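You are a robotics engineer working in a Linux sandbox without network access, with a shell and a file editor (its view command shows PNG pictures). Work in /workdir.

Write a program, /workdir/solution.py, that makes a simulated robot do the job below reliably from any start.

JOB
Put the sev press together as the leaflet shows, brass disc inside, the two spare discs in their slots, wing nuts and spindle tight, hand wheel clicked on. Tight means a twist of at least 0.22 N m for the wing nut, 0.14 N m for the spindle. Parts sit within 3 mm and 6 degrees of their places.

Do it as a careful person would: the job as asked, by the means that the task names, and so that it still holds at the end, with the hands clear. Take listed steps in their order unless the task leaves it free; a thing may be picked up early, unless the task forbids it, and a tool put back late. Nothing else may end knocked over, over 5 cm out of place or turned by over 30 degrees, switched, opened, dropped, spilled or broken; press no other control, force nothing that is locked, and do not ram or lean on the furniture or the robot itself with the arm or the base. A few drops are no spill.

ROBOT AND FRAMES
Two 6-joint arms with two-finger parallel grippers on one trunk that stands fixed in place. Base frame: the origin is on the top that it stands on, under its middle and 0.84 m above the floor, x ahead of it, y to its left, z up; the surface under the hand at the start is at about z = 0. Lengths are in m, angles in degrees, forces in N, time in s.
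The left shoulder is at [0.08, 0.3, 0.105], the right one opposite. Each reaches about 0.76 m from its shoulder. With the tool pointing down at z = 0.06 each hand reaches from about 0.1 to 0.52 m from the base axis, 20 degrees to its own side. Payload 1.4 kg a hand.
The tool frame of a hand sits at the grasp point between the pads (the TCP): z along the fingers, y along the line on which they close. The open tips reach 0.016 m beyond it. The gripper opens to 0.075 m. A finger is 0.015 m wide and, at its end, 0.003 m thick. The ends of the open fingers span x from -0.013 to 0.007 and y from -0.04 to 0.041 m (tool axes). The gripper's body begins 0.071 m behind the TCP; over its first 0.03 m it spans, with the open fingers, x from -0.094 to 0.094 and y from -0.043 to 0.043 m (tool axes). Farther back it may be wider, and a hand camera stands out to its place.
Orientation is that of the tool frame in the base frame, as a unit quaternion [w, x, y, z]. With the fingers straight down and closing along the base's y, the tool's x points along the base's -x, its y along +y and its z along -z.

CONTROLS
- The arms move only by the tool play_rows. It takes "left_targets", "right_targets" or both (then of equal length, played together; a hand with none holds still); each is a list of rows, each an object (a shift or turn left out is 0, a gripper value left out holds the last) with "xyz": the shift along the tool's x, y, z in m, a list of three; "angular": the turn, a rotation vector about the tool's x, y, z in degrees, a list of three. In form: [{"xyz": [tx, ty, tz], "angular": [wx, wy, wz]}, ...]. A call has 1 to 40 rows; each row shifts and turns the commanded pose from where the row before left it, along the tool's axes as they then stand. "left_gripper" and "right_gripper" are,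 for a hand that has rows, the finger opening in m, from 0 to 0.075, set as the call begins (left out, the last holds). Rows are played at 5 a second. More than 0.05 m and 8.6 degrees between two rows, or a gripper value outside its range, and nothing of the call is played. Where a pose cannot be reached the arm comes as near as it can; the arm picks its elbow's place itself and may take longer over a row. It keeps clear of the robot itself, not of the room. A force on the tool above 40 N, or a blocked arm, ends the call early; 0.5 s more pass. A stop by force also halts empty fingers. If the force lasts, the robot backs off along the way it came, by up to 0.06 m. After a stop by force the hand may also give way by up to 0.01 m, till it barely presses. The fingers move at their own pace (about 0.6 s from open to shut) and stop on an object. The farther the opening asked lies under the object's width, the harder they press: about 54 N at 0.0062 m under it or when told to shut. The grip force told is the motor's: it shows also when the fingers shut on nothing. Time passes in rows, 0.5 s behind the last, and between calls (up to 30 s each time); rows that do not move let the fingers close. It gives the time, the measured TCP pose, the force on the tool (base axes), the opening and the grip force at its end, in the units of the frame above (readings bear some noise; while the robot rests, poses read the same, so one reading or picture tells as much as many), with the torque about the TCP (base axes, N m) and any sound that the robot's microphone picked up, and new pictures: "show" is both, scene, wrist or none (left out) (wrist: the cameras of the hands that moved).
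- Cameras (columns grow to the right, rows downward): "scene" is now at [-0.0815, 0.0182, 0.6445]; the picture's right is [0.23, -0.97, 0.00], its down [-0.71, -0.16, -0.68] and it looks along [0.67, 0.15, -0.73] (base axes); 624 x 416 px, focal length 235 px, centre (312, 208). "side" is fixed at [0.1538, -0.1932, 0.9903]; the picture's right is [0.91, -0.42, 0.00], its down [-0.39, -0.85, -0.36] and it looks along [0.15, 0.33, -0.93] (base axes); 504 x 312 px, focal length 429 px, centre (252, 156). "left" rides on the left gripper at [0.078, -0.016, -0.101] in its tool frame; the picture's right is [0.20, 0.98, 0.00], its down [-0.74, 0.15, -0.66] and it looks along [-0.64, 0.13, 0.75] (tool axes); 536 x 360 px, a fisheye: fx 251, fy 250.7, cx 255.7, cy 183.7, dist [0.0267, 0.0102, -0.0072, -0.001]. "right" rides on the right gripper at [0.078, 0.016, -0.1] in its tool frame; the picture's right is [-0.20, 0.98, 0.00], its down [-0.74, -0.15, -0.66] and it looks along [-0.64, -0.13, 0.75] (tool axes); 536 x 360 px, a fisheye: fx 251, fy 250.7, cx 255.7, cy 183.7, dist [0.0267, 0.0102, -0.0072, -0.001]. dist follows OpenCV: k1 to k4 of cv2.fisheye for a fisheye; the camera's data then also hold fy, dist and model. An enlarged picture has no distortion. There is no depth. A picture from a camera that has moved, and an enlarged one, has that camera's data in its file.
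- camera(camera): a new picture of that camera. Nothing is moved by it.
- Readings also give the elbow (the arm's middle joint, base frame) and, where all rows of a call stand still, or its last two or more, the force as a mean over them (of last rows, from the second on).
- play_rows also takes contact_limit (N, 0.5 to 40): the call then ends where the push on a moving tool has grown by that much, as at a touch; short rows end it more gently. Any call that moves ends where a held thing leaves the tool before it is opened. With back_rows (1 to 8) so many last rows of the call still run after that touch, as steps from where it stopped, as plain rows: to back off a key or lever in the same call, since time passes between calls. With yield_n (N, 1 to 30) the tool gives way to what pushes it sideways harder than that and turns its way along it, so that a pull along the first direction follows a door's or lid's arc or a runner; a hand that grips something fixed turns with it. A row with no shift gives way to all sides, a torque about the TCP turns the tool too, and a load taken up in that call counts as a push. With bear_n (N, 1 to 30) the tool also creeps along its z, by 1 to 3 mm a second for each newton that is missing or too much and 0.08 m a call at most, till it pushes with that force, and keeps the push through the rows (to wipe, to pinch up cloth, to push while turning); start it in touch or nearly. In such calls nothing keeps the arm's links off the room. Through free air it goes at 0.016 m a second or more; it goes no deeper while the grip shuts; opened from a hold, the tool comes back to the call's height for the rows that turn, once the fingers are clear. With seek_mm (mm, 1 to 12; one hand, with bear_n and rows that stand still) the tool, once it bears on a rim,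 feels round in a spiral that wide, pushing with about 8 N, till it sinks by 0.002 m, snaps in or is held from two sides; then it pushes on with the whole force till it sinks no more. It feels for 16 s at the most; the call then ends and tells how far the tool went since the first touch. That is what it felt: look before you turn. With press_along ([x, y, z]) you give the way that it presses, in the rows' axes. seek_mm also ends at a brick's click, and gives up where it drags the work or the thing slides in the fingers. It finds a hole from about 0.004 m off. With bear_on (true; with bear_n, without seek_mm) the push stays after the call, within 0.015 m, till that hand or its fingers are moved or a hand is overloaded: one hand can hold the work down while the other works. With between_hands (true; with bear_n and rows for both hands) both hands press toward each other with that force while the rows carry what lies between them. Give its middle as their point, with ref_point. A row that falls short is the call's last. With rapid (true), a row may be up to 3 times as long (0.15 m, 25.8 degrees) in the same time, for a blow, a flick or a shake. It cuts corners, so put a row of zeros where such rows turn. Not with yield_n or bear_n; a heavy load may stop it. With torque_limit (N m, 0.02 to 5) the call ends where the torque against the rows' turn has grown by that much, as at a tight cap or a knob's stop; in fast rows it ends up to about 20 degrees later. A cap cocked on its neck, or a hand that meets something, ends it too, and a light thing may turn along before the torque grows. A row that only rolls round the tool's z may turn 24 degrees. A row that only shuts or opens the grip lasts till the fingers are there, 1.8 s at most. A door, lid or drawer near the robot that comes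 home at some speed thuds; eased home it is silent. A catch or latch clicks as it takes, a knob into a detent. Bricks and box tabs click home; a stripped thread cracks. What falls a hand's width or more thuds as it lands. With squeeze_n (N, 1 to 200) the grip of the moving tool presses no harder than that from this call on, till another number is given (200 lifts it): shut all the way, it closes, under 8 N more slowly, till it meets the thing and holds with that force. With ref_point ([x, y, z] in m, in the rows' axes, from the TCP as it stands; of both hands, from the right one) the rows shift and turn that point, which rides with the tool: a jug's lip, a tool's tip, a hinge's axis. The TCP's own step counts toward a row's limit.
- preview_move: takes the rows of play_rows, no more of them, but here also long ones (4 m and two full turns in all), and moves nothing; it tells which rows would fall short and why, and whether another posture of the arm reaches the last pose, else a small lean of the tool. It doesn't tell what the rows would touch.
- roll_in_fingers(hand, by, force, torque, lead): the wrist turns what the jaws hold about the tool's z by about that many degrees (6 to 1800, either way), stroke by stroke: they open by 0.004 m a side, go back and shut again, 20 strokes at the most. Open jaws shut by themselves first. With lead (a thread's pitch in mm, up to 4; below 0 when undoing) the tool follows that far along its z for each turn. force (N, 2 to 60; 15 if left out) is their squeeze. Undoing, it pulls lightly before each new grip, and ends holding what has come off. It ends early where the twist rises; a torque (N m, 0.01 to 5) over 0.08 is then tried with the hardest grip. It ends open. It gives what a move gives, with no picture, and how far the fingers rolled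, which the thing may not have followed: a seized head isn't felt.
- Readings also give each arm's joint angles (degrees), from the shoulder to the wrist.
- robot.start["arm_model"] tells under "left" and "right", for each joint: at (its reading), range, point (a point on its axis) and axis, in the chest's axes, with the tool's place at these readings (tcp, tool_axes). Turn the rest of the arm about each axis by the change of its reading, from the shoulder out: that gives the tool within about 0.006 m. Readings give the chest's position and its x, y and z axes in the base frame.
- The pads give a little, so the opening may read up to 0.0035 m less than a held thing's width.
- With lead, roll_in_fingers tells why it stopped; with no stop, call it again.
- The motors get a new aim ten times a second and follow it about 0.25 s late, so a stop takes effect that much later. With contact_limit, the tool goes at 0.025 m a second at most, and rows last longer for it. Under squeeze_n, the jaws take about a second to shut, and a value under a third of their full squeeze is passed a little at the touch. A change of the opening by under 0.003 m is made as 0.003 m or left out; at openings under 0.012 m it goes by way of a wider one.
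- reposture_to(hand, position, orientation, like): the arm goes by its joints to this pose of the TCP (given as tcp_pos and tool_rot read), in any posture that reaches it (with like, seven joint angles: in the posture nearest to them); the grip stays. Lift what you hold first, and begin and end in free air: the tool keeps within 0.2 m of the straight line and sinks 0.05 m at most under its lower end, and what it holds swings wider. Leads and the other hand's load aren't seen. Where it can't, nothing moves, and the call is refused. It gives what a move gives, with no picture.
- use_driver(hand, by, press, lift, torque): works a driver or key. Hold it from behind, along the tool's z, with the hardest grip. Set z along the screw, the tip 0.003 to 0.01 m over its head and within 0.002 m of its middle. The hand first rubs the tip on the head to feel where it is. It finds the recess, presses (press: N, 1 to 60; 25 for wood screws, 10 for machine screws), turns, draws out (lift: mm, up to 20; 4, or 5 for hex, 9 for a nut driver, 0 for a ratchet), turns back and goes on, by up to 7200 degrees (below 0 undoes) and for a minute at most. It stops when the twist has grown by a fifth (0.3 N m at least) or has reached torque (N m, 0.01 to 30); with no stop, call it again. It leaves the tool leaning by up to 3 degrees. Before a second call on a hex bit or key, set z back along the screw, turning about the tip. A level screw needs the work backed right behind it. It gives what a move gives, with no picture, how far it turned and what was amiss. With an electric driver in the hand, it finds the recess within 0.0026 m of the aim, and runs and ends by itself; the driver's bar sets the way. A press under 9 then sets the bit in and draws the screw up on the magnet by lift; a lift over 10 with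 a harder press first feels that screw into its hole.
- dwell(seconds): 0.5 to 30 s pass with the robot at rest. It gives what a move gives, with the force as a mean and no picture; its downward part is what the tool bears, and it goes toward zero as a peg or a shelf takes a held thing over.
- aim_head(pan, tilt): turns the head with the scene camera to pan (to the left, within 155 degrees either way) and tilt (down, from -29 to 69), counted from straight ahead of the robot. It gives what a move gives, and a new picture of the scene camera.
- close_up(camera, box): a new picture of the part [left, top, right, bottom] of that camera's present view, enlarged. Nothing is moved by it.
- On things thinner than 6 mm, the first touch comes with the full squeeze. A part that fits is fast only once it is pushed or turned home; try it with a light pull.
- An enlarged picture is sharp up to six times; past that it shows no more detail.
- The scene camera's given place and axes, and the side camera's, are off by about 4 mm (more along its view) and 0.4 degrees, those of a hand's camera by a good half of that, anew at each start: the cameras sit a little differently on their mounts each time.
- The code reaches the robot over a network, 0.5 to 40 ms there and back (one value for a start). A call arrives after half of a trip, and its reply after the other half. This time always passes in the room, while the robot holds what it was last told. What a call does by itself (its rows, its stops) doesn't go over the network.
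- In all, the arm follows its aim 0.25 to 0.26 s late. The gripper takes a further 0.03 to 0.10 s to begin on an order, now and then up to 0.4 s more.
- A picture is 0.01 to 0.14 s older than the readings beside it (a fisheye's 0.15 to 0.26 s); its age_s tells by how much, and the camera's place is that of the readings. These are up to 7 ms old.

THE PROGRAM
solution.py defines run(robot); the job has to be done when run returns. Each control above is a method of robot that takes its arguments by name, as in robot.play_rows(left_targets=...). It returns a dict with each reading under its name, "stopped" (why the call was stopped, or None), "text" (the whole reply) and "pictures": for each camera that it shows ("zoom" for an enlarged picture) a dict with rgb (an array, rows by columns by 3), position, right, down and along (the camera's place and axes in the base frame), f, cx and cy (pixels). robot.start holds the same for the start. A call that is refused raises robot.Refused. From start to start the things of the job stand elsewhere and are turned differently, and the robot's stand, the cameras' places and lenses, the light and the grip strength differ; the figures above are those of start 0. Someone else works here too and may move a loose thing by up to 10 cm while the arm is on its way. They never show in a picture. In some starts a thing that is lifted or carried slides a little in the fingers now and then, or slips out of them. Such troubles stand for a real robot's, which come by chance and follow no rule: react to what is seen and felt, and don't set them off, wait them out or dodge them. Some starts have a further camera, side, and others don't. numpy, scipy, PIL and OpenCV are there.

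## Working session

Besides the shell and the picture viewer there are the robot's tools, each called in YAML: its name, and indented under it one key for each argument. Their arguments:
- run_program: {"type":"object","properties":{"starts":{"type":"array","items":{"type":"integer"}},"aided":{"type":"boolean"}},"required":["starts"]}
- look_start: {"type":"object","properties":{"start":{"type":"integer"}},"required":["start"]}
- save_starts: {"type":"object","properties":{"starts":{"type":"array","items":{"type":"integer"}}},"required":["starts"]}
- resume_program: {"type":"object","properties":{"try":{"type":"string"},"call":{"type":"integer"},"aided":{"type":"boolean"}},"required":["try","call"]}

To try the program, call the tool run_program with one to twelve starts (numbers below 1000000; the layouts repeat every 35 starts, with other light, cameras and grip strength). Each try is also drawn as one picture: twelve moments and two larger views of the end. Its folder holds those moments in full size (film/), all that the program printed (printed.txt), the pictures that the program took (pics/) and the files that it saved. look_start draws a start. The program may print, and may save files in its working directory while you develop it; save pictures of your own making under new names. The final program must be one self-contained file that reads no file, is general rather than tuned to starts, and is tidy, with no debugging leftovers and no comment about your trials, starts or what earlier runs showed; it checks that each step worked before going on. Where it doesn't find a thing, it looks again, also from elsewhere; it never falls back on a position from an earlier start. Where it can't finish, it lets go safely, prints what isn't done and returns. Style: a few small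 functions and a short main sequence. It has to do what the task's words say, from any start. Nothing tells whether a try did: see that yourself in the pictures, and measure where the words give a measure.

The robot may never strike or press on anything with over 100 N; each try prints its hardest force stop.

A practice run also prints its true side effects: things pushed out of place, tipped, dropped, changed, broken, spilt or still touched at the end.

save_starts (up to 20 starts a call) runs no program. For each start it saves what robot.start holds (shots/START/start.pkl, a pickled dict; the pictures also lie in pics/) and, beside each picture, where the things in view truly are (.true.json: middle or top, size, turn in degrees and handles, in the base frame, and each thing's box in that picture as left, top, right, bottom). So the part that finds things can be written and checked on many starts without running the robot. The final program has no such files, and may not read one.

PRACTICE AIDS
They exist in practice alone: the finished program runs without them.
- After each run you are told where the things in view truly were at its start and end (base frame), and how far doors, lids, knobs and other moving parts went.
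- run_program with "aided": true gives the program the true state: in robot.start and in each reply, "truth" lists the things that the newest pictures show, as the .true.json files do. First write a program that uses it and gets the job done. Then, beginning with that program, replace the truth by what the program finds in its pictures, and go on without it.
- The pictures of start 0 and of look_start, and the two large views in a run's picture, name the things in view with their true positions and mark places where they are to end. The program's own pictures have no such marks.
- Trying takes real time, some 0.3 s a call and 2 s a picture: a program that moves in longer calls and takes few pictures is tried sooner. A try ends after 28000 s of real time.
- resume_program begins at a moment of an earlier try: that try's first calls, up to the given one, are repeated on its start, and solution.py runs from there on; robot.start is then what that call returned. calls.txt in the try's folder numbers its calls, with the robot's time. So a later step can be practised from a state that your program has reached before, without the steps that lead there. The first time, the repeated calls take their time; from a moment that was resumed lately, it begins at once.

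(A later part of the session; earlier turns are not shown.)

View /workdir/tmp/a.png

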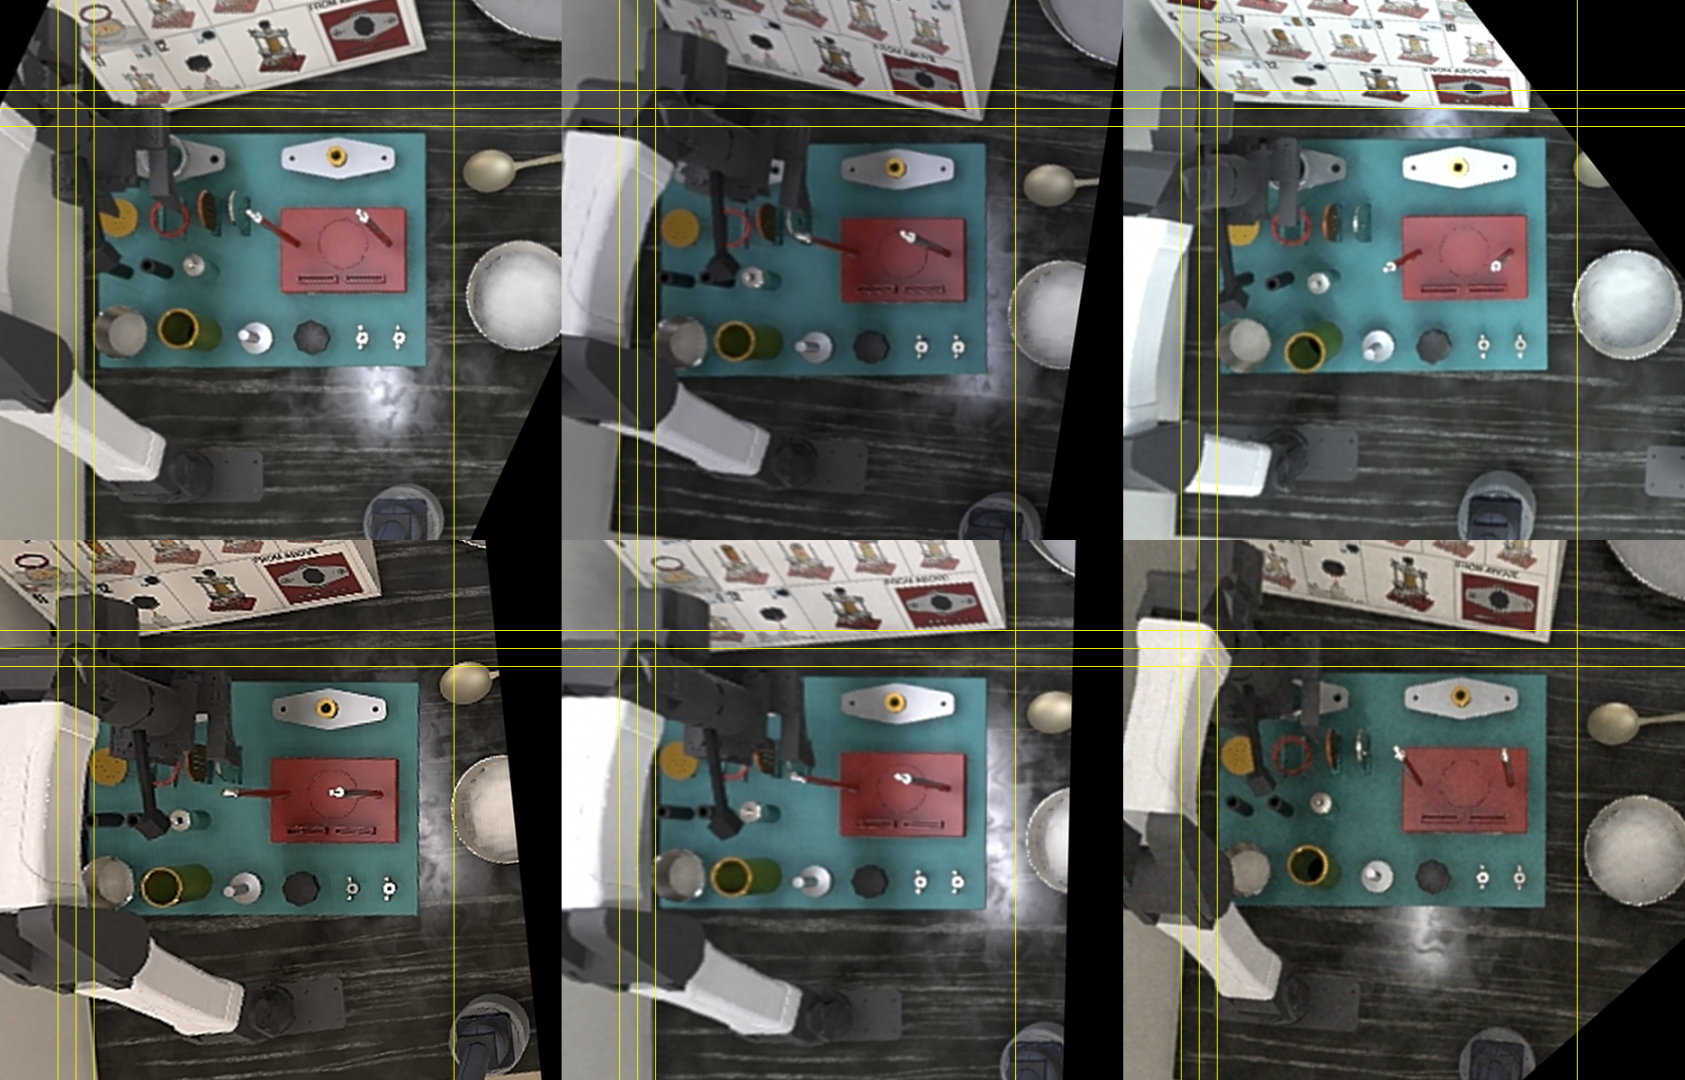

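```bash
cd /workdir; ls; wc -l *.py; cat kin.py; cat dev.py
```

```text
__pycache__
ba.py
dev.py
geo.py
kin.py
mont.py
pics
runs
shots
showlog.py
solution.py
start0
t1.py
t2.py
t3.py
t4.py
t5.py
t6.py
tmp
vis.py
   55 ba.py
   40 dev.py
   57 geo.py
   31 kin.py
   15 mont.py
    8 showlog.py
   22 solution.py
   12 t1.py
   16 t2.py
    9 t3.py
    7 t4.py
   18 t5.py
   13 t6.py
  114 vis.py
  417 total
import numpy as np, pickle, json
from scipy.spatial.transform import Rotation as Rot
np.set_printoptions(precision=4,suppress=True,linewidth=170)
class Arm:
    def __init__(s, start, side):
        m=start['arm_model'][side]; idx=[0,1,3,4,5,6]
        s.at=np.array(m['at'])[idx]; s.rng=np.array(m['range'])[idx]
        s.pt=np.array(m['point'])[idx]+start['chest position']; s.ax=np.array(m['axis'])[idx]
        s.ax/=np.linalg.norm(s.ax,axis=1)[:,None]
        s.T0=np.eye(4); s.T0[:3,:3]=Rot.from_matrix(np.array(m['tool_axes']).T).as_matrix(); s.T0[:3,3]=np.array(m['tcp'])+start['chest position']
    def fk(s,q,jac=False):
        T=np.eye(4); P=[];A=[]
        for p,a,d in zip(s.pt,s.ax,np.radians(q-s.at)):
            P.append(T[:3,:3]@p+T[:3,3]); A.append(T[:3,:3]@a)
            M=np.eye(4); M[:3,:3]=Rot.from_rotvec(a*d).as_matrix(); M[:3,3]=p-M[:3,:3]@p; T=T@M
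        T=T@s.T0
        if not jac: return T
        P=np.array(P);A=np.array(A)
        return T,np.r_[np.cross(A,T[:3,3]-P).T,A.T],P
    def ik(s,G,q=None):
        q=s.at.copy() if q is None else np.array(q,float)
        for i in range(60):
            T,J,_=s.fk(q,True)
            e=np.r_[G[:3,3]-T[:3,3],Rot.from_matrix(G[:3,:3]@T[:3,:3].T).as_rotvec()]
            if np.abs(e).max()<1e-6: break
            d=np.degrees(np.linalg.solve(J.T@J+1e-5*np.eye(6),J.T@e)); q+=d*min(1,20/np.abs(d).max())
        return q, np.abs(e).max()
    def margin(s,q): return np.minimum(q-s.rng[:,0],s.rng[:,1]-q)
DOWN=np.array([[-1,0,0],[0,1,0],[0,0,-1.]])
def pose(p,yaw=0,lean=0):
    T=np.eye(4); T[:3,3]=p; T[:3,:3]=Rot.from_euler('ZY',[yaw,-lean],degrees=True).as_matrix()@DOWN; return T
import numpy as np, pickle, cv2, time
from kin import *
def T_of(r,h):
    T=np.eye(4); T[:3,3]=r[h+'_tcp_pos']; w,x,y,z=r[h+'_tool_rot']; T[:3,:3]=Rot.from_quat([x,y,z,w]).as_matrix(); return T
def rows_to(A,B,step=0.03,ang=7):
    rv=Rot.from_matrix(A[:3,:3].T@B[:3,:3]).as_rotvec()
    n=int(max(1,np.ceil(np.linalg.norm(B[:3,3]-A[:3,3])/step),np.ceil(np.degrees(np.linalg.norm(rv))/ang)))
    d=(B[:3,3]-A[:3,3])/n; R=A[:3,:3]; out=[]
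    for i in range(n):
        out.append({'xyz':(R.T@d).tolist(),'angular':np.degrees(rv/n).tolist()}); R=R@Rot.from_rotvec(rv/n).as_matrix()
    return out
def err(T,G): return np.r_[(T[:3,3]-G[:3,3])*1000,np.degrees(Rot.from_matrix(T[:3,:3]@G[:3,:3].T).as_rotvec())].round(2)
def camT(p):
    T=np.eye(4); T[:3,:3]=Rot.from_matrix(np.array([p['right'],p['down'],p['along']]).T).as_matrix(); T[:3,3]=p['position']; return T
def proj(p,P,T=None):
    T=camT(p) if T is None else T
    c=(np.atleast_2d(P)-T[:3,3])@T[:3,:3]
    if p.get('model')=='fisheye':
        r=np.hypot(c[:,0],c[:,1])+1e-12; th=np.arctan2(r,c[:,2]); k=p['dist']
        d=th*(1+k[0]*th**2+k[1]*th**4+k[2]*th**6+k[3]*th**8)/r
    else: d=1/c[:,2]
    return np.c_[p['f']*d*c[:,0]+p['cx'],p.get('fy',p['f'])*d*c[:,1]+p['cy']]
class Rec:
    def __init__(s,robot): s.robot=robot; s.r=robot.start; s.log=[]; s.full=dict(robot.start['pictures'])
    def note(s,tag,cam,p,**k):
        s.log.append(dict(tag=tag,cam=cam,pic=p,r={a:b for a,b in s.r.items() if a not in('pictures',)},**k))
    def move(s,h,G,**k):
        s.r=s.robot.play_rows(**{h+'_targets':rows_to(T_of(s.r,h),G)+[{}]},**k)
        e=err(T_of(s.r,h),G)
        if s.r['stopped'] or np.abs(e).max()>4: print('move',h,G[:3,3],e,s.r['stopped'],[v for k,v in s.r.items() if 'reach' in k])
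    def snap(s,cam,tag=''):
        p=s.robot.camera(camera=cam)['pictures'][cam]; s.full[cam]=p; s.note(tag,cam,p); return p
    def zoom(s,cam,P,half,tag=''):
        p=s.full[cam]; u,v=proj(p,P)[0]; H,W=p['rgb'].shape[:2]; hv=half*H/W if cam in('scene','side') else half
        u=np.clip(u,half,W-half); v=np.clip(v,hv,H-hv)
        z=s.robot.close_up(camera=cam,box=[int(u-half),int(v-hv),int(u+half),int(v+hv)])['pictures']['zoom']; s.note(tag,cam,z); return z
    def save(s): pickle.dump(dict(start={k:v for k,v in s.robot.start.items() if k!='pictures'},log=s.log),open('log.pkl','wb'))
def matT(truth):
    b=[t for t in truth if t['name']=='press base'][0]; T=np.eye(4); T[:2,3]=b['centre'][:2]; T[:3,:3]=Rot.from_euler('z',b['yaw']+90,degrees=True).as_matrix(); return T
def at(M,*p): return (M@np.r_[np.array(p)/1000,1])[:3]
```

```bash
cd /workdir; cat vis.py; cat geo.py
```

```text
import numpy as np, cv2
from scipy.spatial import ConvexHull
from scipy.spatial.transform import Rotation as Rot

def frame(xyz=(0,0,0), turn=(0,0,0)):
    T=np.eye(4); T[:3,:3]=Rot.from_rotvec(turn,degrees=True).as_matrix(); T[:3,3]=xyz; return T
def apply(T,P): return np.asarray(P)@T[:3,:3].T+T[:3,3]
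inv=np.linalg.inv
def circle(r,x=0,y=0,n=32):
    a=np.arange(n)*2*np.pi/n; return np.c_[x+r*np.cos(a),y+r*np.sin(a)]
def rect(lx,ly,x=0,y=0): return np.array([[1,1],[-1,1],[-1,-1],[1,-1]])*[lx/2,ly/2]+[x,y]
def lift(o,z): return np.c_[o,np.full(len(o),z)]
def hull(P): return np.unique(ConvexHull(P).equations.round(6),axis=0)

class Solid:
    def __init__(s,outline,z0,z1,holes=(),top=None,T=None,use='tbsh'):
        top=outline if top is None else top; T=np.eye(4) if T is None else T
        s.low,s.high=apply(T,lift(outline,z0)),apply(T,lift(top,z1)); s.use=use
        s.planes=hull(np.r_[s.low,s.high])
        s.holes=[hull(apply(T,np.r_[lift(h,z0-1),lift(h,z1+1)])) for h in holes]
        s.loops=[s.high]*('t' in use)+[s.low]*('b' in use)+[apply(T,lift(h,z1)) for h in holes]*('h' in use)+[apply(T,lift(h,z0)) for h in holes]*('H' in use)
    def segments(s,eye):
        A=[l for l in s.loops]; B=[np.roll(l,-1,0) for l in s.loops]
        if 's' in s.use:
            n=np.cross(np.roll(s.low,-1,0)-s.low,s.high-s.low); n/=np.linalg.norm(n,axis=1)[:,None]
            facing=((eye-s.low)*n).sum(1)>0
            k=(facing!=np.roll(facing,1))|((n*np.roll(n,1,0)).sum(1)<0.5)
            A.append(s.low[k]); B.append(s.high[k])
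        return (np.concatenate(A),np.concatenate(B)) if A else (np.zeros((0,3)),)*2
    def hides(s,P,eye):
        D=eye-P; L=np.linalg.norm(D,axis=1); D=D/L[:,None]
        def span(pl,P,D):
            den=D@pl[:,:3].T; t=-(P@pl[:,:3].T+pl[:,3])/np.where(np.abs(den)<1e-9,1e-9,den)
            return np.where(den<=-1e-9,t,-1e9).max(1),np.where(den>-1e-9,t,1e9).min(1)
        a,b=span(s.planes,P,D); a=np.maximum(a,0); b=np.minimum(b,L); inside=np.maximum(b-a,0)
        k=np.flatnonzero(inside>0)
        for h in s.holes:
            c,d=span(h,P[k],D[k]); inside[k]-=np.maximum(np.minimum(b[k],d)-np.maximum(a[k],c),0)
        return inside>0.3

def project(pic,c):
    if pic.get('model')=='fisheye':
        r=np.hypot(c[:,0],c[:,1])+1e-9; th=np.arctan2(r,c[:,2])
        d=th*np.polyval([*pic['dist'][::-1],1],th**2)/r
    else: d=1/np.maximum(c[:,2],1)
    return np.c_[pic['f']*d*c[:,0]+pic['cx'],pic.get('fy',pic['f'])*d*c[:,1]+pic['cy']]
def cam_frame(p):
    T=np.eye(4); T[:3,:3]=Rot.from_matrix(np.array([p['right'],p['down'],p['along']]).T).as_matrix(); T[:3,3]=np.array(p['position'])*1000; return T

def samples(pic,C,bodies,others=(),gap=5,tags=False):
    """visible edge points and directions (world)"""
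    Ps,Ds,Ts=[],[],[]; H,W=pic['rgb'].shape[:2]
    for bi,(model,T) in enumerate(bodies):
        eye=apply(inv(T),C[:3,3])
        for si,s in enumerate(model):
            A,B=s.segments(eye)
            if not len(A): continue
            A,B=apply(T,A),apply(T,B); L=np.linalg.norm(B-A,axis=1)
            px=L*pic['f']/np.linalg.norm((A+B)/2-C[:3,3],axis=1)/gap
            cum=np.r_[0,np.cumsum(px)]; u=np.arange(0.5,cum[-1]); k=np.searchsorted(cum,u)-1
            f=(u-cum[k])/px[k]
            Ps.append(A[k]+f[:,None]*(B-A)[k]); Ds.append(((B-A)/L[:,None])[k]); Ts.append(np.c_[np.full(len(k),bi),np.full(len(k),si),k,f])
    P,D,G=np.concatenate(Ps),np.concatenate(Ds),np.concatenate(Ts)
    c=apply(inv(C),P); uv=project(pic,c)
    ok=(c[:,2]>0.5*np.linalg.norm(c,axis=1))&(uv>4).all(1)&(uv<[W-5,H-5]).all(1); P,D,G=P[ok],D[ok],G[ok]
    for model,T in [*bodies,*others]:
        Ti=inv(T); eye=apply(Ti,C[:3,3])
        for s in model:
            ok=~s.hides(apply(Ti,P),eye); P,D,G=P[ok],D[ok],G[ok]
    return (P,D,G) if tags else (P,D)

def prep(pic):
    if 'img' not in pic:
        im=pic['rgb'].astype(np.float32); pic['img']=cv2.GaussianBlur(im*(100/im.mean()),(0,0),0.7)
    return pic['img']
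def find_edges(pic,uv,n,reach):
    R=int(np.ceil(reach*2))+2; s=np.arange(-R,R+1); t=np.c_[-n[:,1],n[:,0]]; img=prep(pic); prof=0
    for k in (-1.5,0,1.5):
        xy=(uv[:,None]+s[None,:,None]*n[:,None]+k*t[:,None]-OFF).astype(np.float32)
        prof=prof+cv2.remap(img,xy,None,cv2.INTER_LINEAR,borderMode=cv2.BORDER_REPLICATE)/3
    g=np.linalg.norm(prof[:,2:]-prof[:,:-2],axis=2)/2; s=s[1:-1]
    a,b,c=g[:,:-2],g[:,1:-1],g[:,2:]; s=s[1:-1]
    sc=np.where((b>=a)&(b>c),np.sqrt(b),0)*np.exp(-0.5*(s/reach)**2); k=sc.argmax(1); i=np.arange(len(k))
    a,b,c=a[i,k],b[i,k],c[i,k]
    d=s[k]+np.clip(0.5*(a-c)/np.minimum(a-2*b+c,-1e-6),-.5,.5)
    return d,np.where(sc[i,k]>0,np.clip((b-2)/10,0,1),0)
OFF=0.5
def normals(pic,c,dc):
    uv=project(pic,c); t=project(pic,c+0.1*dc)-uv; t/=np.linalg.norm(t,axis=1)[:,None]+1e-12
    return uv,np.c_[-t[:,1],t[:,0]]
def draw(pic,C,bodies,others=(),scale=1,col=(255,0,255)):
    im=cv2.resize(pic['rgb'][...,::-1],None,fx=scale,fy=scale,interpolation=cv2.INTER_CUBIC)
    P,D=samples(pic,C,bodies,others,gap=3/scale)
    for u,v in (project(pic,apply(inv(C),P))*scale-OFF): 
        im[int(round(v)),int(round(u))]=col
    return im
def fit(views,pivot,sigma,reaches=(8,5,3,2,1.5,1.5),sign=1):
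    """views: (pic, C, P, D). Finds the motion M (world) of the points, about pivot."""
    x=np.zeros(6); info=np.diag(1/np.array(sigma,float)**2); Pi=inv(pivot)
    def motion(x): return pivot@frame(x[:3],x[3:])@Pi
    for reach in reaches:
        rows=[]
        for pic,C,P,D in views:
            if not len(P): continue
            K=inv(C)@motion(x); uv,n=normals(pic,apply(K,P),D@K[:3,:3].T); d,w=find_edges(pic,uv,n,reach)
            J=np.stack([((project(pic,apply(inv(C)@motion(x+e*0.01),P))-uv)*n).sum(1)/0.01 for e in np.eye(6)],1)
            rows.append(np.c_[J,d,w])
        rows=np.concatenate(rows); J,d,w=rows[:,:6],rows[:,6],rows[:,7]; step=np.zeros(6)
        for k in (1,0.6,0.4,0.4):
            W=w/(1+((d-J@step)/(k*reach))**2)**2/4
            Hs=(J.T*W)@J+info; step=np.linalg.solve(Hs,(J.T*W)@d-info@x)
        x=x+step
    r=d-J@step
    return motion(x),x,float((w*np.exp(-0.5*r**2)).mean()),np.sqrt(np.diag(inv(Hs)))
from vis import *
def cyl(r,z0,z1,bore=0,x=0,y=0,n=32,**k): return Solid(circle(r,x,y,n),z0,z1,[circle(bore,x,y)] if bore else [],**k)
def lozenge(hw,ew,hl=76,r=5,rc=12):
    pts=np.concatenate([circle(rc,s*(hw-rc),0,24) for s in(1,-1)]+[circle(r,sx*(ew-r),sy*(hl-r),16) for sx in(1,-1) for sy in(1,-1)]); return pts[ConvexHull(pts).vertices]
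def span(x0,x1,y0,y1): return rect(abs(x1-x0),abs(y1-y0),(x0+x1)/2,(y0+y1)/2)
G=dict(mx0=-164.5,mx1=153.5,my0=-109.6,my1=336.5,mz=7.5, bx0=-64.5,bx1=49.5,by=84.5,pz=19.6, py=62,pr=5.5,sh=155.5,sr=3,tip=176, ro=33.5,ri=31.5,rz=23, sx=-47.7,sy=32,sl=53,sw=8.1,sli=47.5,swi=4.5,sz=35,
  bo=36,bb=27,bh=26.4, spo=9.8,spi=6.2, cw=30.1,ce=13.5,ct=5.7,cr=29.7,ci=26.5,cb=20.5,ch=6.3,cz=19, bw=26,be=13.4,bt=7.8,br=12.8,bi=6.8,bhh=3.7,bz=18, ringi=21.5,bari=22.3,
  pt=14.4,ps=6.9, nr=7.2,nh=10.8,ni=3.5,wt=1.6,wx=17.5,wz=21,wi=12.5,wo=13, s0=30,s1=47.5,sp=4.8,sR=14,sz2=60.5, wr=21.3,wa=1.2,w0=9.5,wz1=22.5,ox=-7.7,fx=0,fy=0)
def models(g):
    g=type('g',(),g); m={}
    m['mat']=[Solid(span(g.mx0,g.mx1,g.my0,g.my1),0,g.mz,use='t')]
    m['base']=[Solid(span(g.bx0,g.bx1,-g.by,g.by),8.5,g.pz),cyl(g.ro,20,g.rz,g.ri,use='th')]
    for s in(1,-1):
        m['base']+=[cyl(g.pr,20,g.sh,0,0,s*g.py,use='ts'),cyl(g.sr,g.sh,g.tip,0,0,s*g.py,use='ts'),Solid(rect(g.sw,g.sl,g.sx,s*g.sy),20,g.sz,[rect(g.swi,g.sli,g.sx,s*g.sy)])]
    m['bowl']=[Solid(circle(g.bb),0,g.bh,top=circle(g.bo),use='ts')]
    m['spacer']=[cyl(g.spo,0,50,g.spi)]
    m['cradle']=[Solid(lozenge(g.cw,g.ce),0,g.ct,[circle(g.cb)]+[circle(g.ch,0,s*g.py) for s in(1,-1)]),cyl(g.cr,g.ct,g.cz,g.ci)]
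    m['bridge']=[Solid(lozenge(g.bw,g.be),0,g.bt,[circle(g.bhh,0,s*g.py) for s in(1,-1)]),cyl(g.br,g.bt,g.bz,g.bi)]
    m['brass']=[cyl(25.5,0,3)]; m['ring']=[cyl(25.5,0,4,g.ringi)]
    m['disc']=[cyl(25.5,-1.5,1.5,T=frame((0,0,25.5),(90,0,0)))]
    m['barrel']=[cyl(25.5,0,69,g.bari)]
    m['piston']=[cyl(21,0,g.pt),cyl(g.ps,g.pt,54)]
    wing=np.array([(6,3),(g.wx,g.wo),(g.wx,g.wz-2),(g.wx-2,g.wz),(g.wi,g.wz),(6,g.nh)])
    m['nut']=[cyl(g.nr,0,g.nh,g.ni)]+[Solid(wing,-g.wt,g.wt,T=frame(turn=(0,0,a))@frame(turn=(90,0,0))) for a in(0,180)]
    m['spindle']=[cyl(g.sR,g.s0,g.s1,n=12),cyl(g.sp,g.s1,g.sz2)]
    lobes=circle(1,n=48)*(g.wr+g.wa*np.cos(np.arange(48)*np.pi/3))[:,None]
    m['wheel']=[Solid(lobes,g.w0,g.wz1,use='ts')]
    return m
LAY=[('mat',0,0,0),('base',0,0,0),('bowl',-112,295,8),('spacer',-27,300,8),('spacer',-27,245,8),('cradle',123,235,16),('brass',45,305,16),('disc',50,135,8),('disc',50,175,8),('ring',45,235,16),('barrel',-112,195,8),('piston',-119,118,8),('bridge',123,5,16),('nut',-119,-25,8),('nut',-119,-75,8),('spindle',-27,185,9),('wheel',-119,42,8)]
for i in range(2,len(LAY)): G[f'x{i}']=0; G[f'y{i}']=0
def bodies(g): 
    m=models(g); return [(m[n],frame((x+(g['ox']+g[f'x{i}'] if i>1 else 0),y+g.get(f'y{i}',0),z))) for i,(n,x,y,z) in enumerate(LAY)]
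def gripper(width):
    cuts=[(16,-6,7,2.5),(-10,-25,7,8),(-48,-52,8,24),(-62,-75,8,28)]; out=[]
    for s in(1,-1):
        o=[span(a,b,s*width/2,s*(width/2+t)) for z,a,b,t in cuts]
        out+=[Solid(o[i+1],cuts[i+1][0],cuts[i][0],top=o[i]) for i in range(3)]
        out+=[Solid(span(-94,6,s*width/2,s*(width/2+28)),-72,-62)]
    return out+[Solid(span(-92,4,-48,48),-92,-68),cyl(30,-200,-92,0,-44,n=12)]
def tool_of(r,h):
    T=np.eye(4); T[:3,3]=np.array(r[h+'_tcp_pos'])*1000; T[:3,:3]=Rot.from_quat(r[h+'_tool_rot'],scalar_first=True).as_matrix(); return T
def coarse(pic,C,P,D,amp=7,stepd=0.7):
    img=cv2.GaussianBlur(prep(pic),(0,0),1.2); gx=cv2.Sobel(img,-1,1,0)/8; gy=cv2.Sobel(img,-1,0,1)/8
    xx,xy,yy=(gx*gx).sum(2),(gx*gy).sum(2),(gy*gy).sum(2); H,W=xx.shape
    c=apply(inv(C),P); uv,n=normals(pic,c,D@C[:3,:3]); best=[]
    J=np.stack([(project(pic,apply(frame(turn=e*0.01),c))-uv)/0.01 for e in np.eye(3)],2)
    a=np.arange(-amp,amp+.01,stepd); g=np.stack(np.meshgrid(a,a,a[::2]),-1).reshape(-1,3)
    q=np.rint(uv[None]+np.einsum('nij,gj->gni',J,g)-.5).astype(int); u=q[...,0].clip(0,W-1); v=q[...,1].clip(0,H-1)
    al=xx[v,u]*n[:,0]**2+2*xy[v,u]*n[:,0]*n[:,1]+yy[v,u]*n[:,1]**2
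    sc=((2*al-xx[v,u]-yy[v,u])/(xx[v,u]+yy[v,u]+10)).mean(1)
    return C@inv(frame(turn=g[sc.argmax()])),sc.max()
def localize(p,C,B,others,amp=7):
    if amp:
        P,D=samples(p,C,B,others(C),gap=7); C,s0=coarse(p,C,P,D,amp)
    for reaches in((5,4,3),(3,2,1.5,1.2)):
        Mo,x,sc,sd=fit([(p,C,*samples(p,C,B,others(C),gap=4))],C,[10,10,10,3,3,3],reaches); C=inv(Mo)@C
    return C,sc,sd
```

View /workdir/start0/pics/000_scene.png

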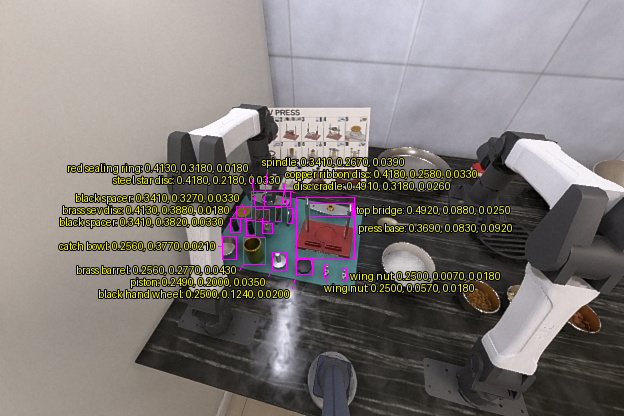

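```bash
cd /workdir; ls runs runs/* | head -80; ls tmp pics | head -60; cat solution.py; cat showlog.py mont.py; cat t6.py
```

```text
runs:
003_start0
004_start4
005_start9
006_start12
006_start5

runs/003_start0:
calls.txt
film
film.png
pics
printed.txt
solution.py

runs/004_start4:
calls.txt
film
film.png
pics
printed.txt
solution.py

runs/005_start9:
calls.txt
film
film.png
log.pkl
pics
printed.txt
solution.py

runs/006_start12:
calls.txt
film
film.png
log.pkl
pics
printed.txt
solution.py

runs/006_start5:
calls.txt
film
film.png
log.pkl
pics
printed.txt
solution.py
pics:

tmp:
a.png
b.png
ba.pkl
import sys; sys.path.insert(0,'/workdir')
from dev import *
def run(robot):
    R=Rec(robot); M=matT(robot.start['truth'])
    R.move('left',pose([0.33,0.31,0.22],0,22)); R.move('left',pose([0.3,0.2,0.33],-20,60))
    for w in (0.075,0.05,0.025,0.0):
        R.r=robot.play_rows(left_targets=[{}]*5,left_gripper=w); R.snap('left',f'w{w}')
        T=T_of(R.r,'left'); R.zoom('left',T[:3,3],60,'tip'); R.zoom('left',T[:3,3]-0.02*T[:3,2],130,'fing')
    R.r=robot.play_rows(left_targets=[{}]*5,left_gripper=0.075)
    R.r=robot.aim_head(pan=10,tilt=35)
    for G in (pose([0.3,0.05,0.33],-70,45),pose([0.3,0.15,0.30],0,35),pose([0.25,0.0,0.33],-70,90)):
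        R.move('left',G); T=T_of(R.r,'left')
        for c in ('scene','side'):
            R.snap(c); R.zoom(c,T[:3,3]-0.07*T[:3,2],120,'grip')
    R.move('left',pose([0.33,0.25,0.28],0,35))
    rng=np.random.default_rng(0)
    for k in range(24):
        if k%2: p=(rng.uniform(-40,20),rng.uniform(-60,60),rng.uniform(230,260)); yaw=rng.uniform(-60,10); lean=rng.uniform(28,34)
        else: p=(rng.uniform(-120,100),rng.uniform(170,260),rng.uniform(120,160)); yaw=rng.uniform(-40,10); lean=rng.uniform(10,30)
        R.move('left',pose(at(M,-30,170,240),-10,25))
        R.move('left',pose(at(M,*p),yaw,lean)); R.r=robot.play_rows(left_targets=[{}]); R.snap('left','cal')
    R.save()
import sys,pickle,cv2,numpy as np
from mont import mont
L=pickle.load(open(sys.argv[1]+'/log.pkl','rb'))['log']
if len(sys.argv)==2:
    print(' '.join(f"{i}:{l['cam']}/{l['tag']}" for i,l in enumerate(L)))
else:
    cols=int(sys.argv[2]); sc=float(sys.argv[3]); idx=[int(a) for a in sys.argv[4:]]
    cv2.imwrite('tmp/a.png',mont([L[i]['pic']['rgb'][...,::-1] for i in idx],cols,sc,[f"{i}:{L[i]['cam']}/{L[i]['tag']}" for i in idx]))
import sys, cv2, numpy as np
def mont(ims, cols, scale=1.0, labels=None):
    h=max(i.shape[0] for i in ims); w=max(i.shape[1] for i in ims)
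    rows=(len(ims)+cols-1)//cols
    M=np.zeros((rows*h,cols*w,3),np.uint8)
    for k,i in enumerate(ims):
        r,c=divmod(k,cols); M[r*h:r*h+i.shape[0],c*w:c*w+i.shape[1]]=i
    if scale!=1: M=cv2.resize(M,None,fx=scale,fy=scale,interpolation=cv2.INTER_AREA if scale<1 else cv2.INTER_CUBIC)
    if labels:
        for k,l in enumerate(labels):
            r,c=divmod(k,cols); cv2.putText(M,str(l),(int(c*w*scale)+3,int(r*h*scale)+14),0,0.45,(0,255,255),1)
    return M
if __name__=='__main__':
    out=sys.argv[1]; cols=int(sys.argv[2]); sc=float(sys.argv[3]); fs=sys.argv[4:]
    cv2.imwrite(out,mont([cv2.imread(f) for f in fs],cols,sc,[f.split('/')[-1][:-4] for f in fs]))
from ba import *; import json
ims=[]
for s in (0,2,9,10,12,26):
    d=pickle.load(open(f'shots/{s}/start.pkl','rb')); b=json.load(open(f'shots/{s}/pics/000_scene.true.json'))['things'][0]
    M=frame((b["centre"][0]*1000,b["centre"][1]*1000,0),(0,0,b["yaw"]+90))@frame((7.6,0,0))
    p=d['pictures']['side']; C=inv(M)@cam_frame(p)
    X,Y=np.meshgrid(np.arange(350,-400,-1.25),np.arange(480,-300,-1.25),indexing='ij')
    uv=project(p,apply(inv(C),np.c_[X.ravel(),Y.ravel(),0*X.ravel()])).reshape(*X.shape,2).astype(np.float32)
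    im=cv2.remap(p['rgb'][...,::-1].copy(),uv,None,cv2.INTER_CUBIC)
    for y in (400,375,350,-150): cv2.line(im,(int((480-y)/1.25),0),(int((480-y)/1.25),599),(0,255,255),1)
    for x in (175,200,225): cv2.line(im,(0,int((350-x)/1.25)),(623,int((350-x)/1.25)),(0,255,255),1)
    ims.append(im)
cv2.imwrite('tmp/a.png',mont(ims,3,0.9))
```

```bash
cd /workdir; python -c "
import json
t=json.load(open('shots/0/pics/000_scene.true.json')) if __import__('os').path.exists('shots/0/pics/000_scene.true.json') else None
print(t)
" | cut -c1-4000; ls shots/0 shots/0/pics
```

```text
{'time_s': 0.0, 'things': [{'name': 'press base', 'centre': [0.369, 0.083, 0.092], 'size': [0.17, 0.115, 0.169], 'yaw': -90.0, 'tilt': 0, 'foot_top_z': [0.008, 0.177], 'box': [296, 197, 354, 259]}, {'name': 'catch bowl', 'centre': [0.256, 0.377, 0.021], 'size': [0.072, 0.07, 0.027], 'yaw': -90.0, 'tilt': 0, 'foot_top_z': [0.008, 0.035], 'box': [222, 236, 236, 259]}, {'name': 'black spacer', 'centre': [0.341, 0.382, 0.033], 'size': [0.02, 0.019, 0.05], 'yaw': -90.0, 'tilt': 0, 'foot_top_z': [0.008, 0.058], 'box': [230, 218, 240, 232]}, {'name': 'black spacer', 'centre': [0.341, 0.327, 0.033], 'size': [0.02, 0.019, 0.05], 'yaw': -90.0, 'tilt': 0, 'foot_top_z': [0.008, 0.058], 'box': [246, 220, 255, 235]}, {'name': 'disc cradle', 'centre': [0.491, 0.318, 0.026], 'size': [0.152, 0.06, 0.019], 'yaw': -90.0, 'tilt': 0, 'foot_top_z': [0.016, 0.035], 'box': [251, 191, 290, 206]}, {'name': 'brass sev disc', 'centre': [0.413, 0.388, 0.018], 'size': [0.051, 0.051, 0.003], 'yaw': -90.0, 'tilt': 0, 'foot_top_z': [0.016, 0.019], 'box': [236, 206, 251, 218]}, {'name': 'steel star disc', 'centre': [0.418, 0.218, 0.033], 'size': [0.051, 0.051, 0.003], 'yaw': -180.0, 'tilt': 90, 'foot_top_z': [0.006, 0.061], 'box': [287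, 208, 292, 223]}, {'name': 'copper ribbon disc', 'centre': [0.418, 0.258, 0.033], 'size': [0.051, 0.051, 0.003], 'yaw': -180.0, 'tilt': 90, 'foot_top_z': [0.006, 0.061], 'box': [275, 207, 281, 221]}, {'name': 'red sealing ring', 'centre': [0.413, 0.318, 0.018], 'size': [0.051, 0.051, 0.004], 'yaw': -90.0, 'tilt': 0, 'foot_top_z': [0.016, 0.02], 'box': [255, 209, 269, 221]}, {'name': 'brass barrel', 'centre': [0.256, 0.277, 0.043], 'size': [0.051, 0.051, 0.069], 'yaw': -90.0, 'tilt': 0, 'foot_top_z': [0.008, 0.077], 'box': [243, 237, 265, 264]}, {'name': 'piston', 'centre': [0.249, 0.2, 0.035], 'size': [0.042, 0.042, 0.054], 'yaw': -90.0, 'tilt': 0, 'foot_top_z': [0.008, 0.062], 'box': [272, 252, 286, 270]}, {'name': 'top bridge', 'centre': [0.492, 0.088, 0.025], 'size': [0.152, 0.052, 0.018], 'yaw': -90.0, 'tilt': 0, 'foot_top_z': [0.016, 0.034], 'box': [309, 203, 352, 216]}, {'name': 'wing nut', 'centre': [0.25, 0.057, 0.018], 'size': [0.035, 0.015, 0.021], 'yaw': 0.0, 'tilt': 0, 'foot_top_z': [0.008, 0.029], 'box': [324, 265, 329, 277]}, {'name': 'wing nut', 'centre': [0.25, 0.007, 0.018], 'size': [0.035, 0.015, 0.021], 'yaw': 0.0, 'tilt': 0, 'foot_top_z': [0.008, 0.029], 'box': [341, 268, 346, 280]}, {'name': 'spindle', 'centre': [0.341, 0.267, 0.039], 'size': [0.028, 0.028, 0.061], 'yaw': -90.0, 'tilt': 0, 'foot_top_z': [0.009, 0.07], 'box': [262, 223, 272, 233]}, {'name': 'black hand wheel', 'centre': [0.25, 0.124, 0.02], 'size': [0.045, 0.045, 0.023], 'yaw': -90.0, 'tilt': 0, 'foot_top_z': [0.008, 0.031], 'box': [296, 258, 312, 274]}]}
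shots/0:
pics
start.pkl

shots/0/pics:
000_left.json
000_left.png
000_left.true.json
000_right.json
000_right.png
000_right.true.json
000_scene.json
000_scene.png
000_scene.true.json
000_side.json
000_side.png
000_side.true.json
```

```bash
cd /workdir; python showlog.py runs/005_start9; ls runs/003_start0/pics | head -50; python -c "
import pickle,numpy as np
g=pickle.load(open('tmp/ba.pkl','rb'))
print({k:round(float(v),2) for k,v in (g if isinstance(g,dict) else g[0]).items()})"
```

```text
0:scene/ 1:scene/all 2:scene/bowl 3:scene/sp1 4:scene/sp2 5:scene/cradle 6:scene/brass 7:scene/steel 8:scene/ring 9:scene/barrel 10:scene/piston 11:scene/bridge 12:scene/nut 13:scene/spindle 14:scene/wheel 15:scene/slots 16:scene/postL 17:scene/postR 18:scene/seat 19:side/ 20:side/all 21:side/bowl 22:side/sp1 23:side/sp2 24:side/cradle 25:side/brass 26:side/steel 27:side/ring 28:side/barrel 29:side/piston 30:side/bridge 31:side/nut 32:side/spindle 33:side/wheel 34:side/slots 35:side/postL 36:side/postR 37:side/seat 38:left/ 39:left/sp1 40:left/sp2 41:left/ring 42:left/brass 43:left/spindle 44:left/steel 45:left/ 46:left/bowl 47:left/barrel 48:left/spindle 49:left/ 50:left/cradle 51:left/ring 52:left/steel 53:left/ 54:left/ 55:left/piston 56:left/wheel 57:left/slots 58:left/ 59:left/nut 60:left/wheel 61:left/slots 62:left/ 63:left/postL 64:left/postR 65:left/seat 66:left/ 67:left/postL 68:left/postR 69:left/seat 70:left/bridge 71:right/ 72:right/postL 73:right/postR 74:right/seat 75:right/bridge 76:right/ 77:right/slots 78:right/seat 79:right/nut 80:right/ 81:right/bridge 82:right/seat
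000_left.json
000_left.png
000_right.json
000_right.png
000_scene.json
000_scene.png
000_side.json
000_side.png
001_zoom.json
001_zoom.png
002_zoom.json
002_zoom.png
003_zoom.json
003_zoom.png
004_zoom.json
004_zoom.png
005_zoom.json
005_zoom.png
006_left.json
006_left.png
006_scene.json
006_scene.png
007_zoom.json
007_zoom.png
008_zoom.json
008_zoom.png
009_zoom.json
009_zoom.png
010_zoom.json
010_zoom.png
011_zoom.json
011_zoom.png
012_zoom.json
012_zoom.png
013_zoom.json
013_zoom.png
{'mx0': -165.06, 'mx1': 154.42, 'my0': -109.77, 'my1': 337.15, 'mz': 6.33, 'bx0': -64.92, 'bx1': 49.12, 'by': 84.71, 'pz': 20.12, 'py': 62.0, 'pr': 5.41, 'sh': 154.08, 'sr': 2.96, 'tip': 175.55, 'ro': 33.45, 'ri': 31.52, 'rz': 22.09, 'sx': -48.04, 'sy': 32.04, 'sl': 52.59, 'sw': 8.14, 'sli': 48.28, 'swi': 3.95, 'sz': 35.01, 'bo': 36.12, 'bb': 24.95, 'bh': 26.28, 'spo': 9.83, 'spi': 6.19, 'cw': 30.54, 'ce': 14.04, 'ct': 5.63, 'cr': 29.74, 'ci': 26.38, 'cb': 20.51, 'ch': 6.26, 'cz': 18.45, 'bw': 27.78, 'be': 13.82, 'bt': 7.57, 'br': 12.89, 'bi': 6.68, 'bhh': 3.74, 'bz': 17.37, 'ringi': 21.49, 'bari': 22.32, 'pt': 14.21, 'ps': 6.98, 'nr': 7.21, 'nh': 10.53, 'ni': 3.47, 'wt': 1.61, 'wx': 17.11, 'wz': 20.15, 'wi': 10.71, 'wo': 10.71, 's0': 29.32, 's1': 47.3, 'sp': 4.9, 'sR': 13.84, 'sz2': 59.48, 'wr': 22.5, 'wa': 1.09, 'w0': 9.5, 'wz1': 21.15, 'ox': -8.17, 'fx': -0.06, 'fy': -0.05, 'x2': 0.0, 'y2': 0.0, 'x3': 0.0, 'y3': 0.0, 'x4': 0.0, 'y4': 0.0, 'x5': 0.0, 'y5': 0.0, 'x6': 0.0, 'y6': 0.0, 'x7': 0.0, 'y7': 0.0, 'x8': 0.0, 'y8': 0.0, 'x9': 0.0, 'y9': 0.0, 'x10': 0.0, 'y10': 0.0, 'x11': 0.0, 'y11': 0.0, 'x12': 0.0, 'y12': 0.0, 'x13': 0.0, 'y13': 0.0, 'x14': 0.0, 'y14': 0.0, 'x15': 0.0, 'y15': 0.0, 'x16': 0.0, 'y16': 0.0}
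```

```bash
cd /workdir; python mont.py tmp/b.png 2 1.0 runs/003_start0/pics/00[1-5]_zoom.png runs/003_start0/pics/007_zoom.png; python showlog.py runs/005_start9 4 0.62 38 45 49 54 58 62 43 46 55 56 59 63
```

```text
(no output)
```

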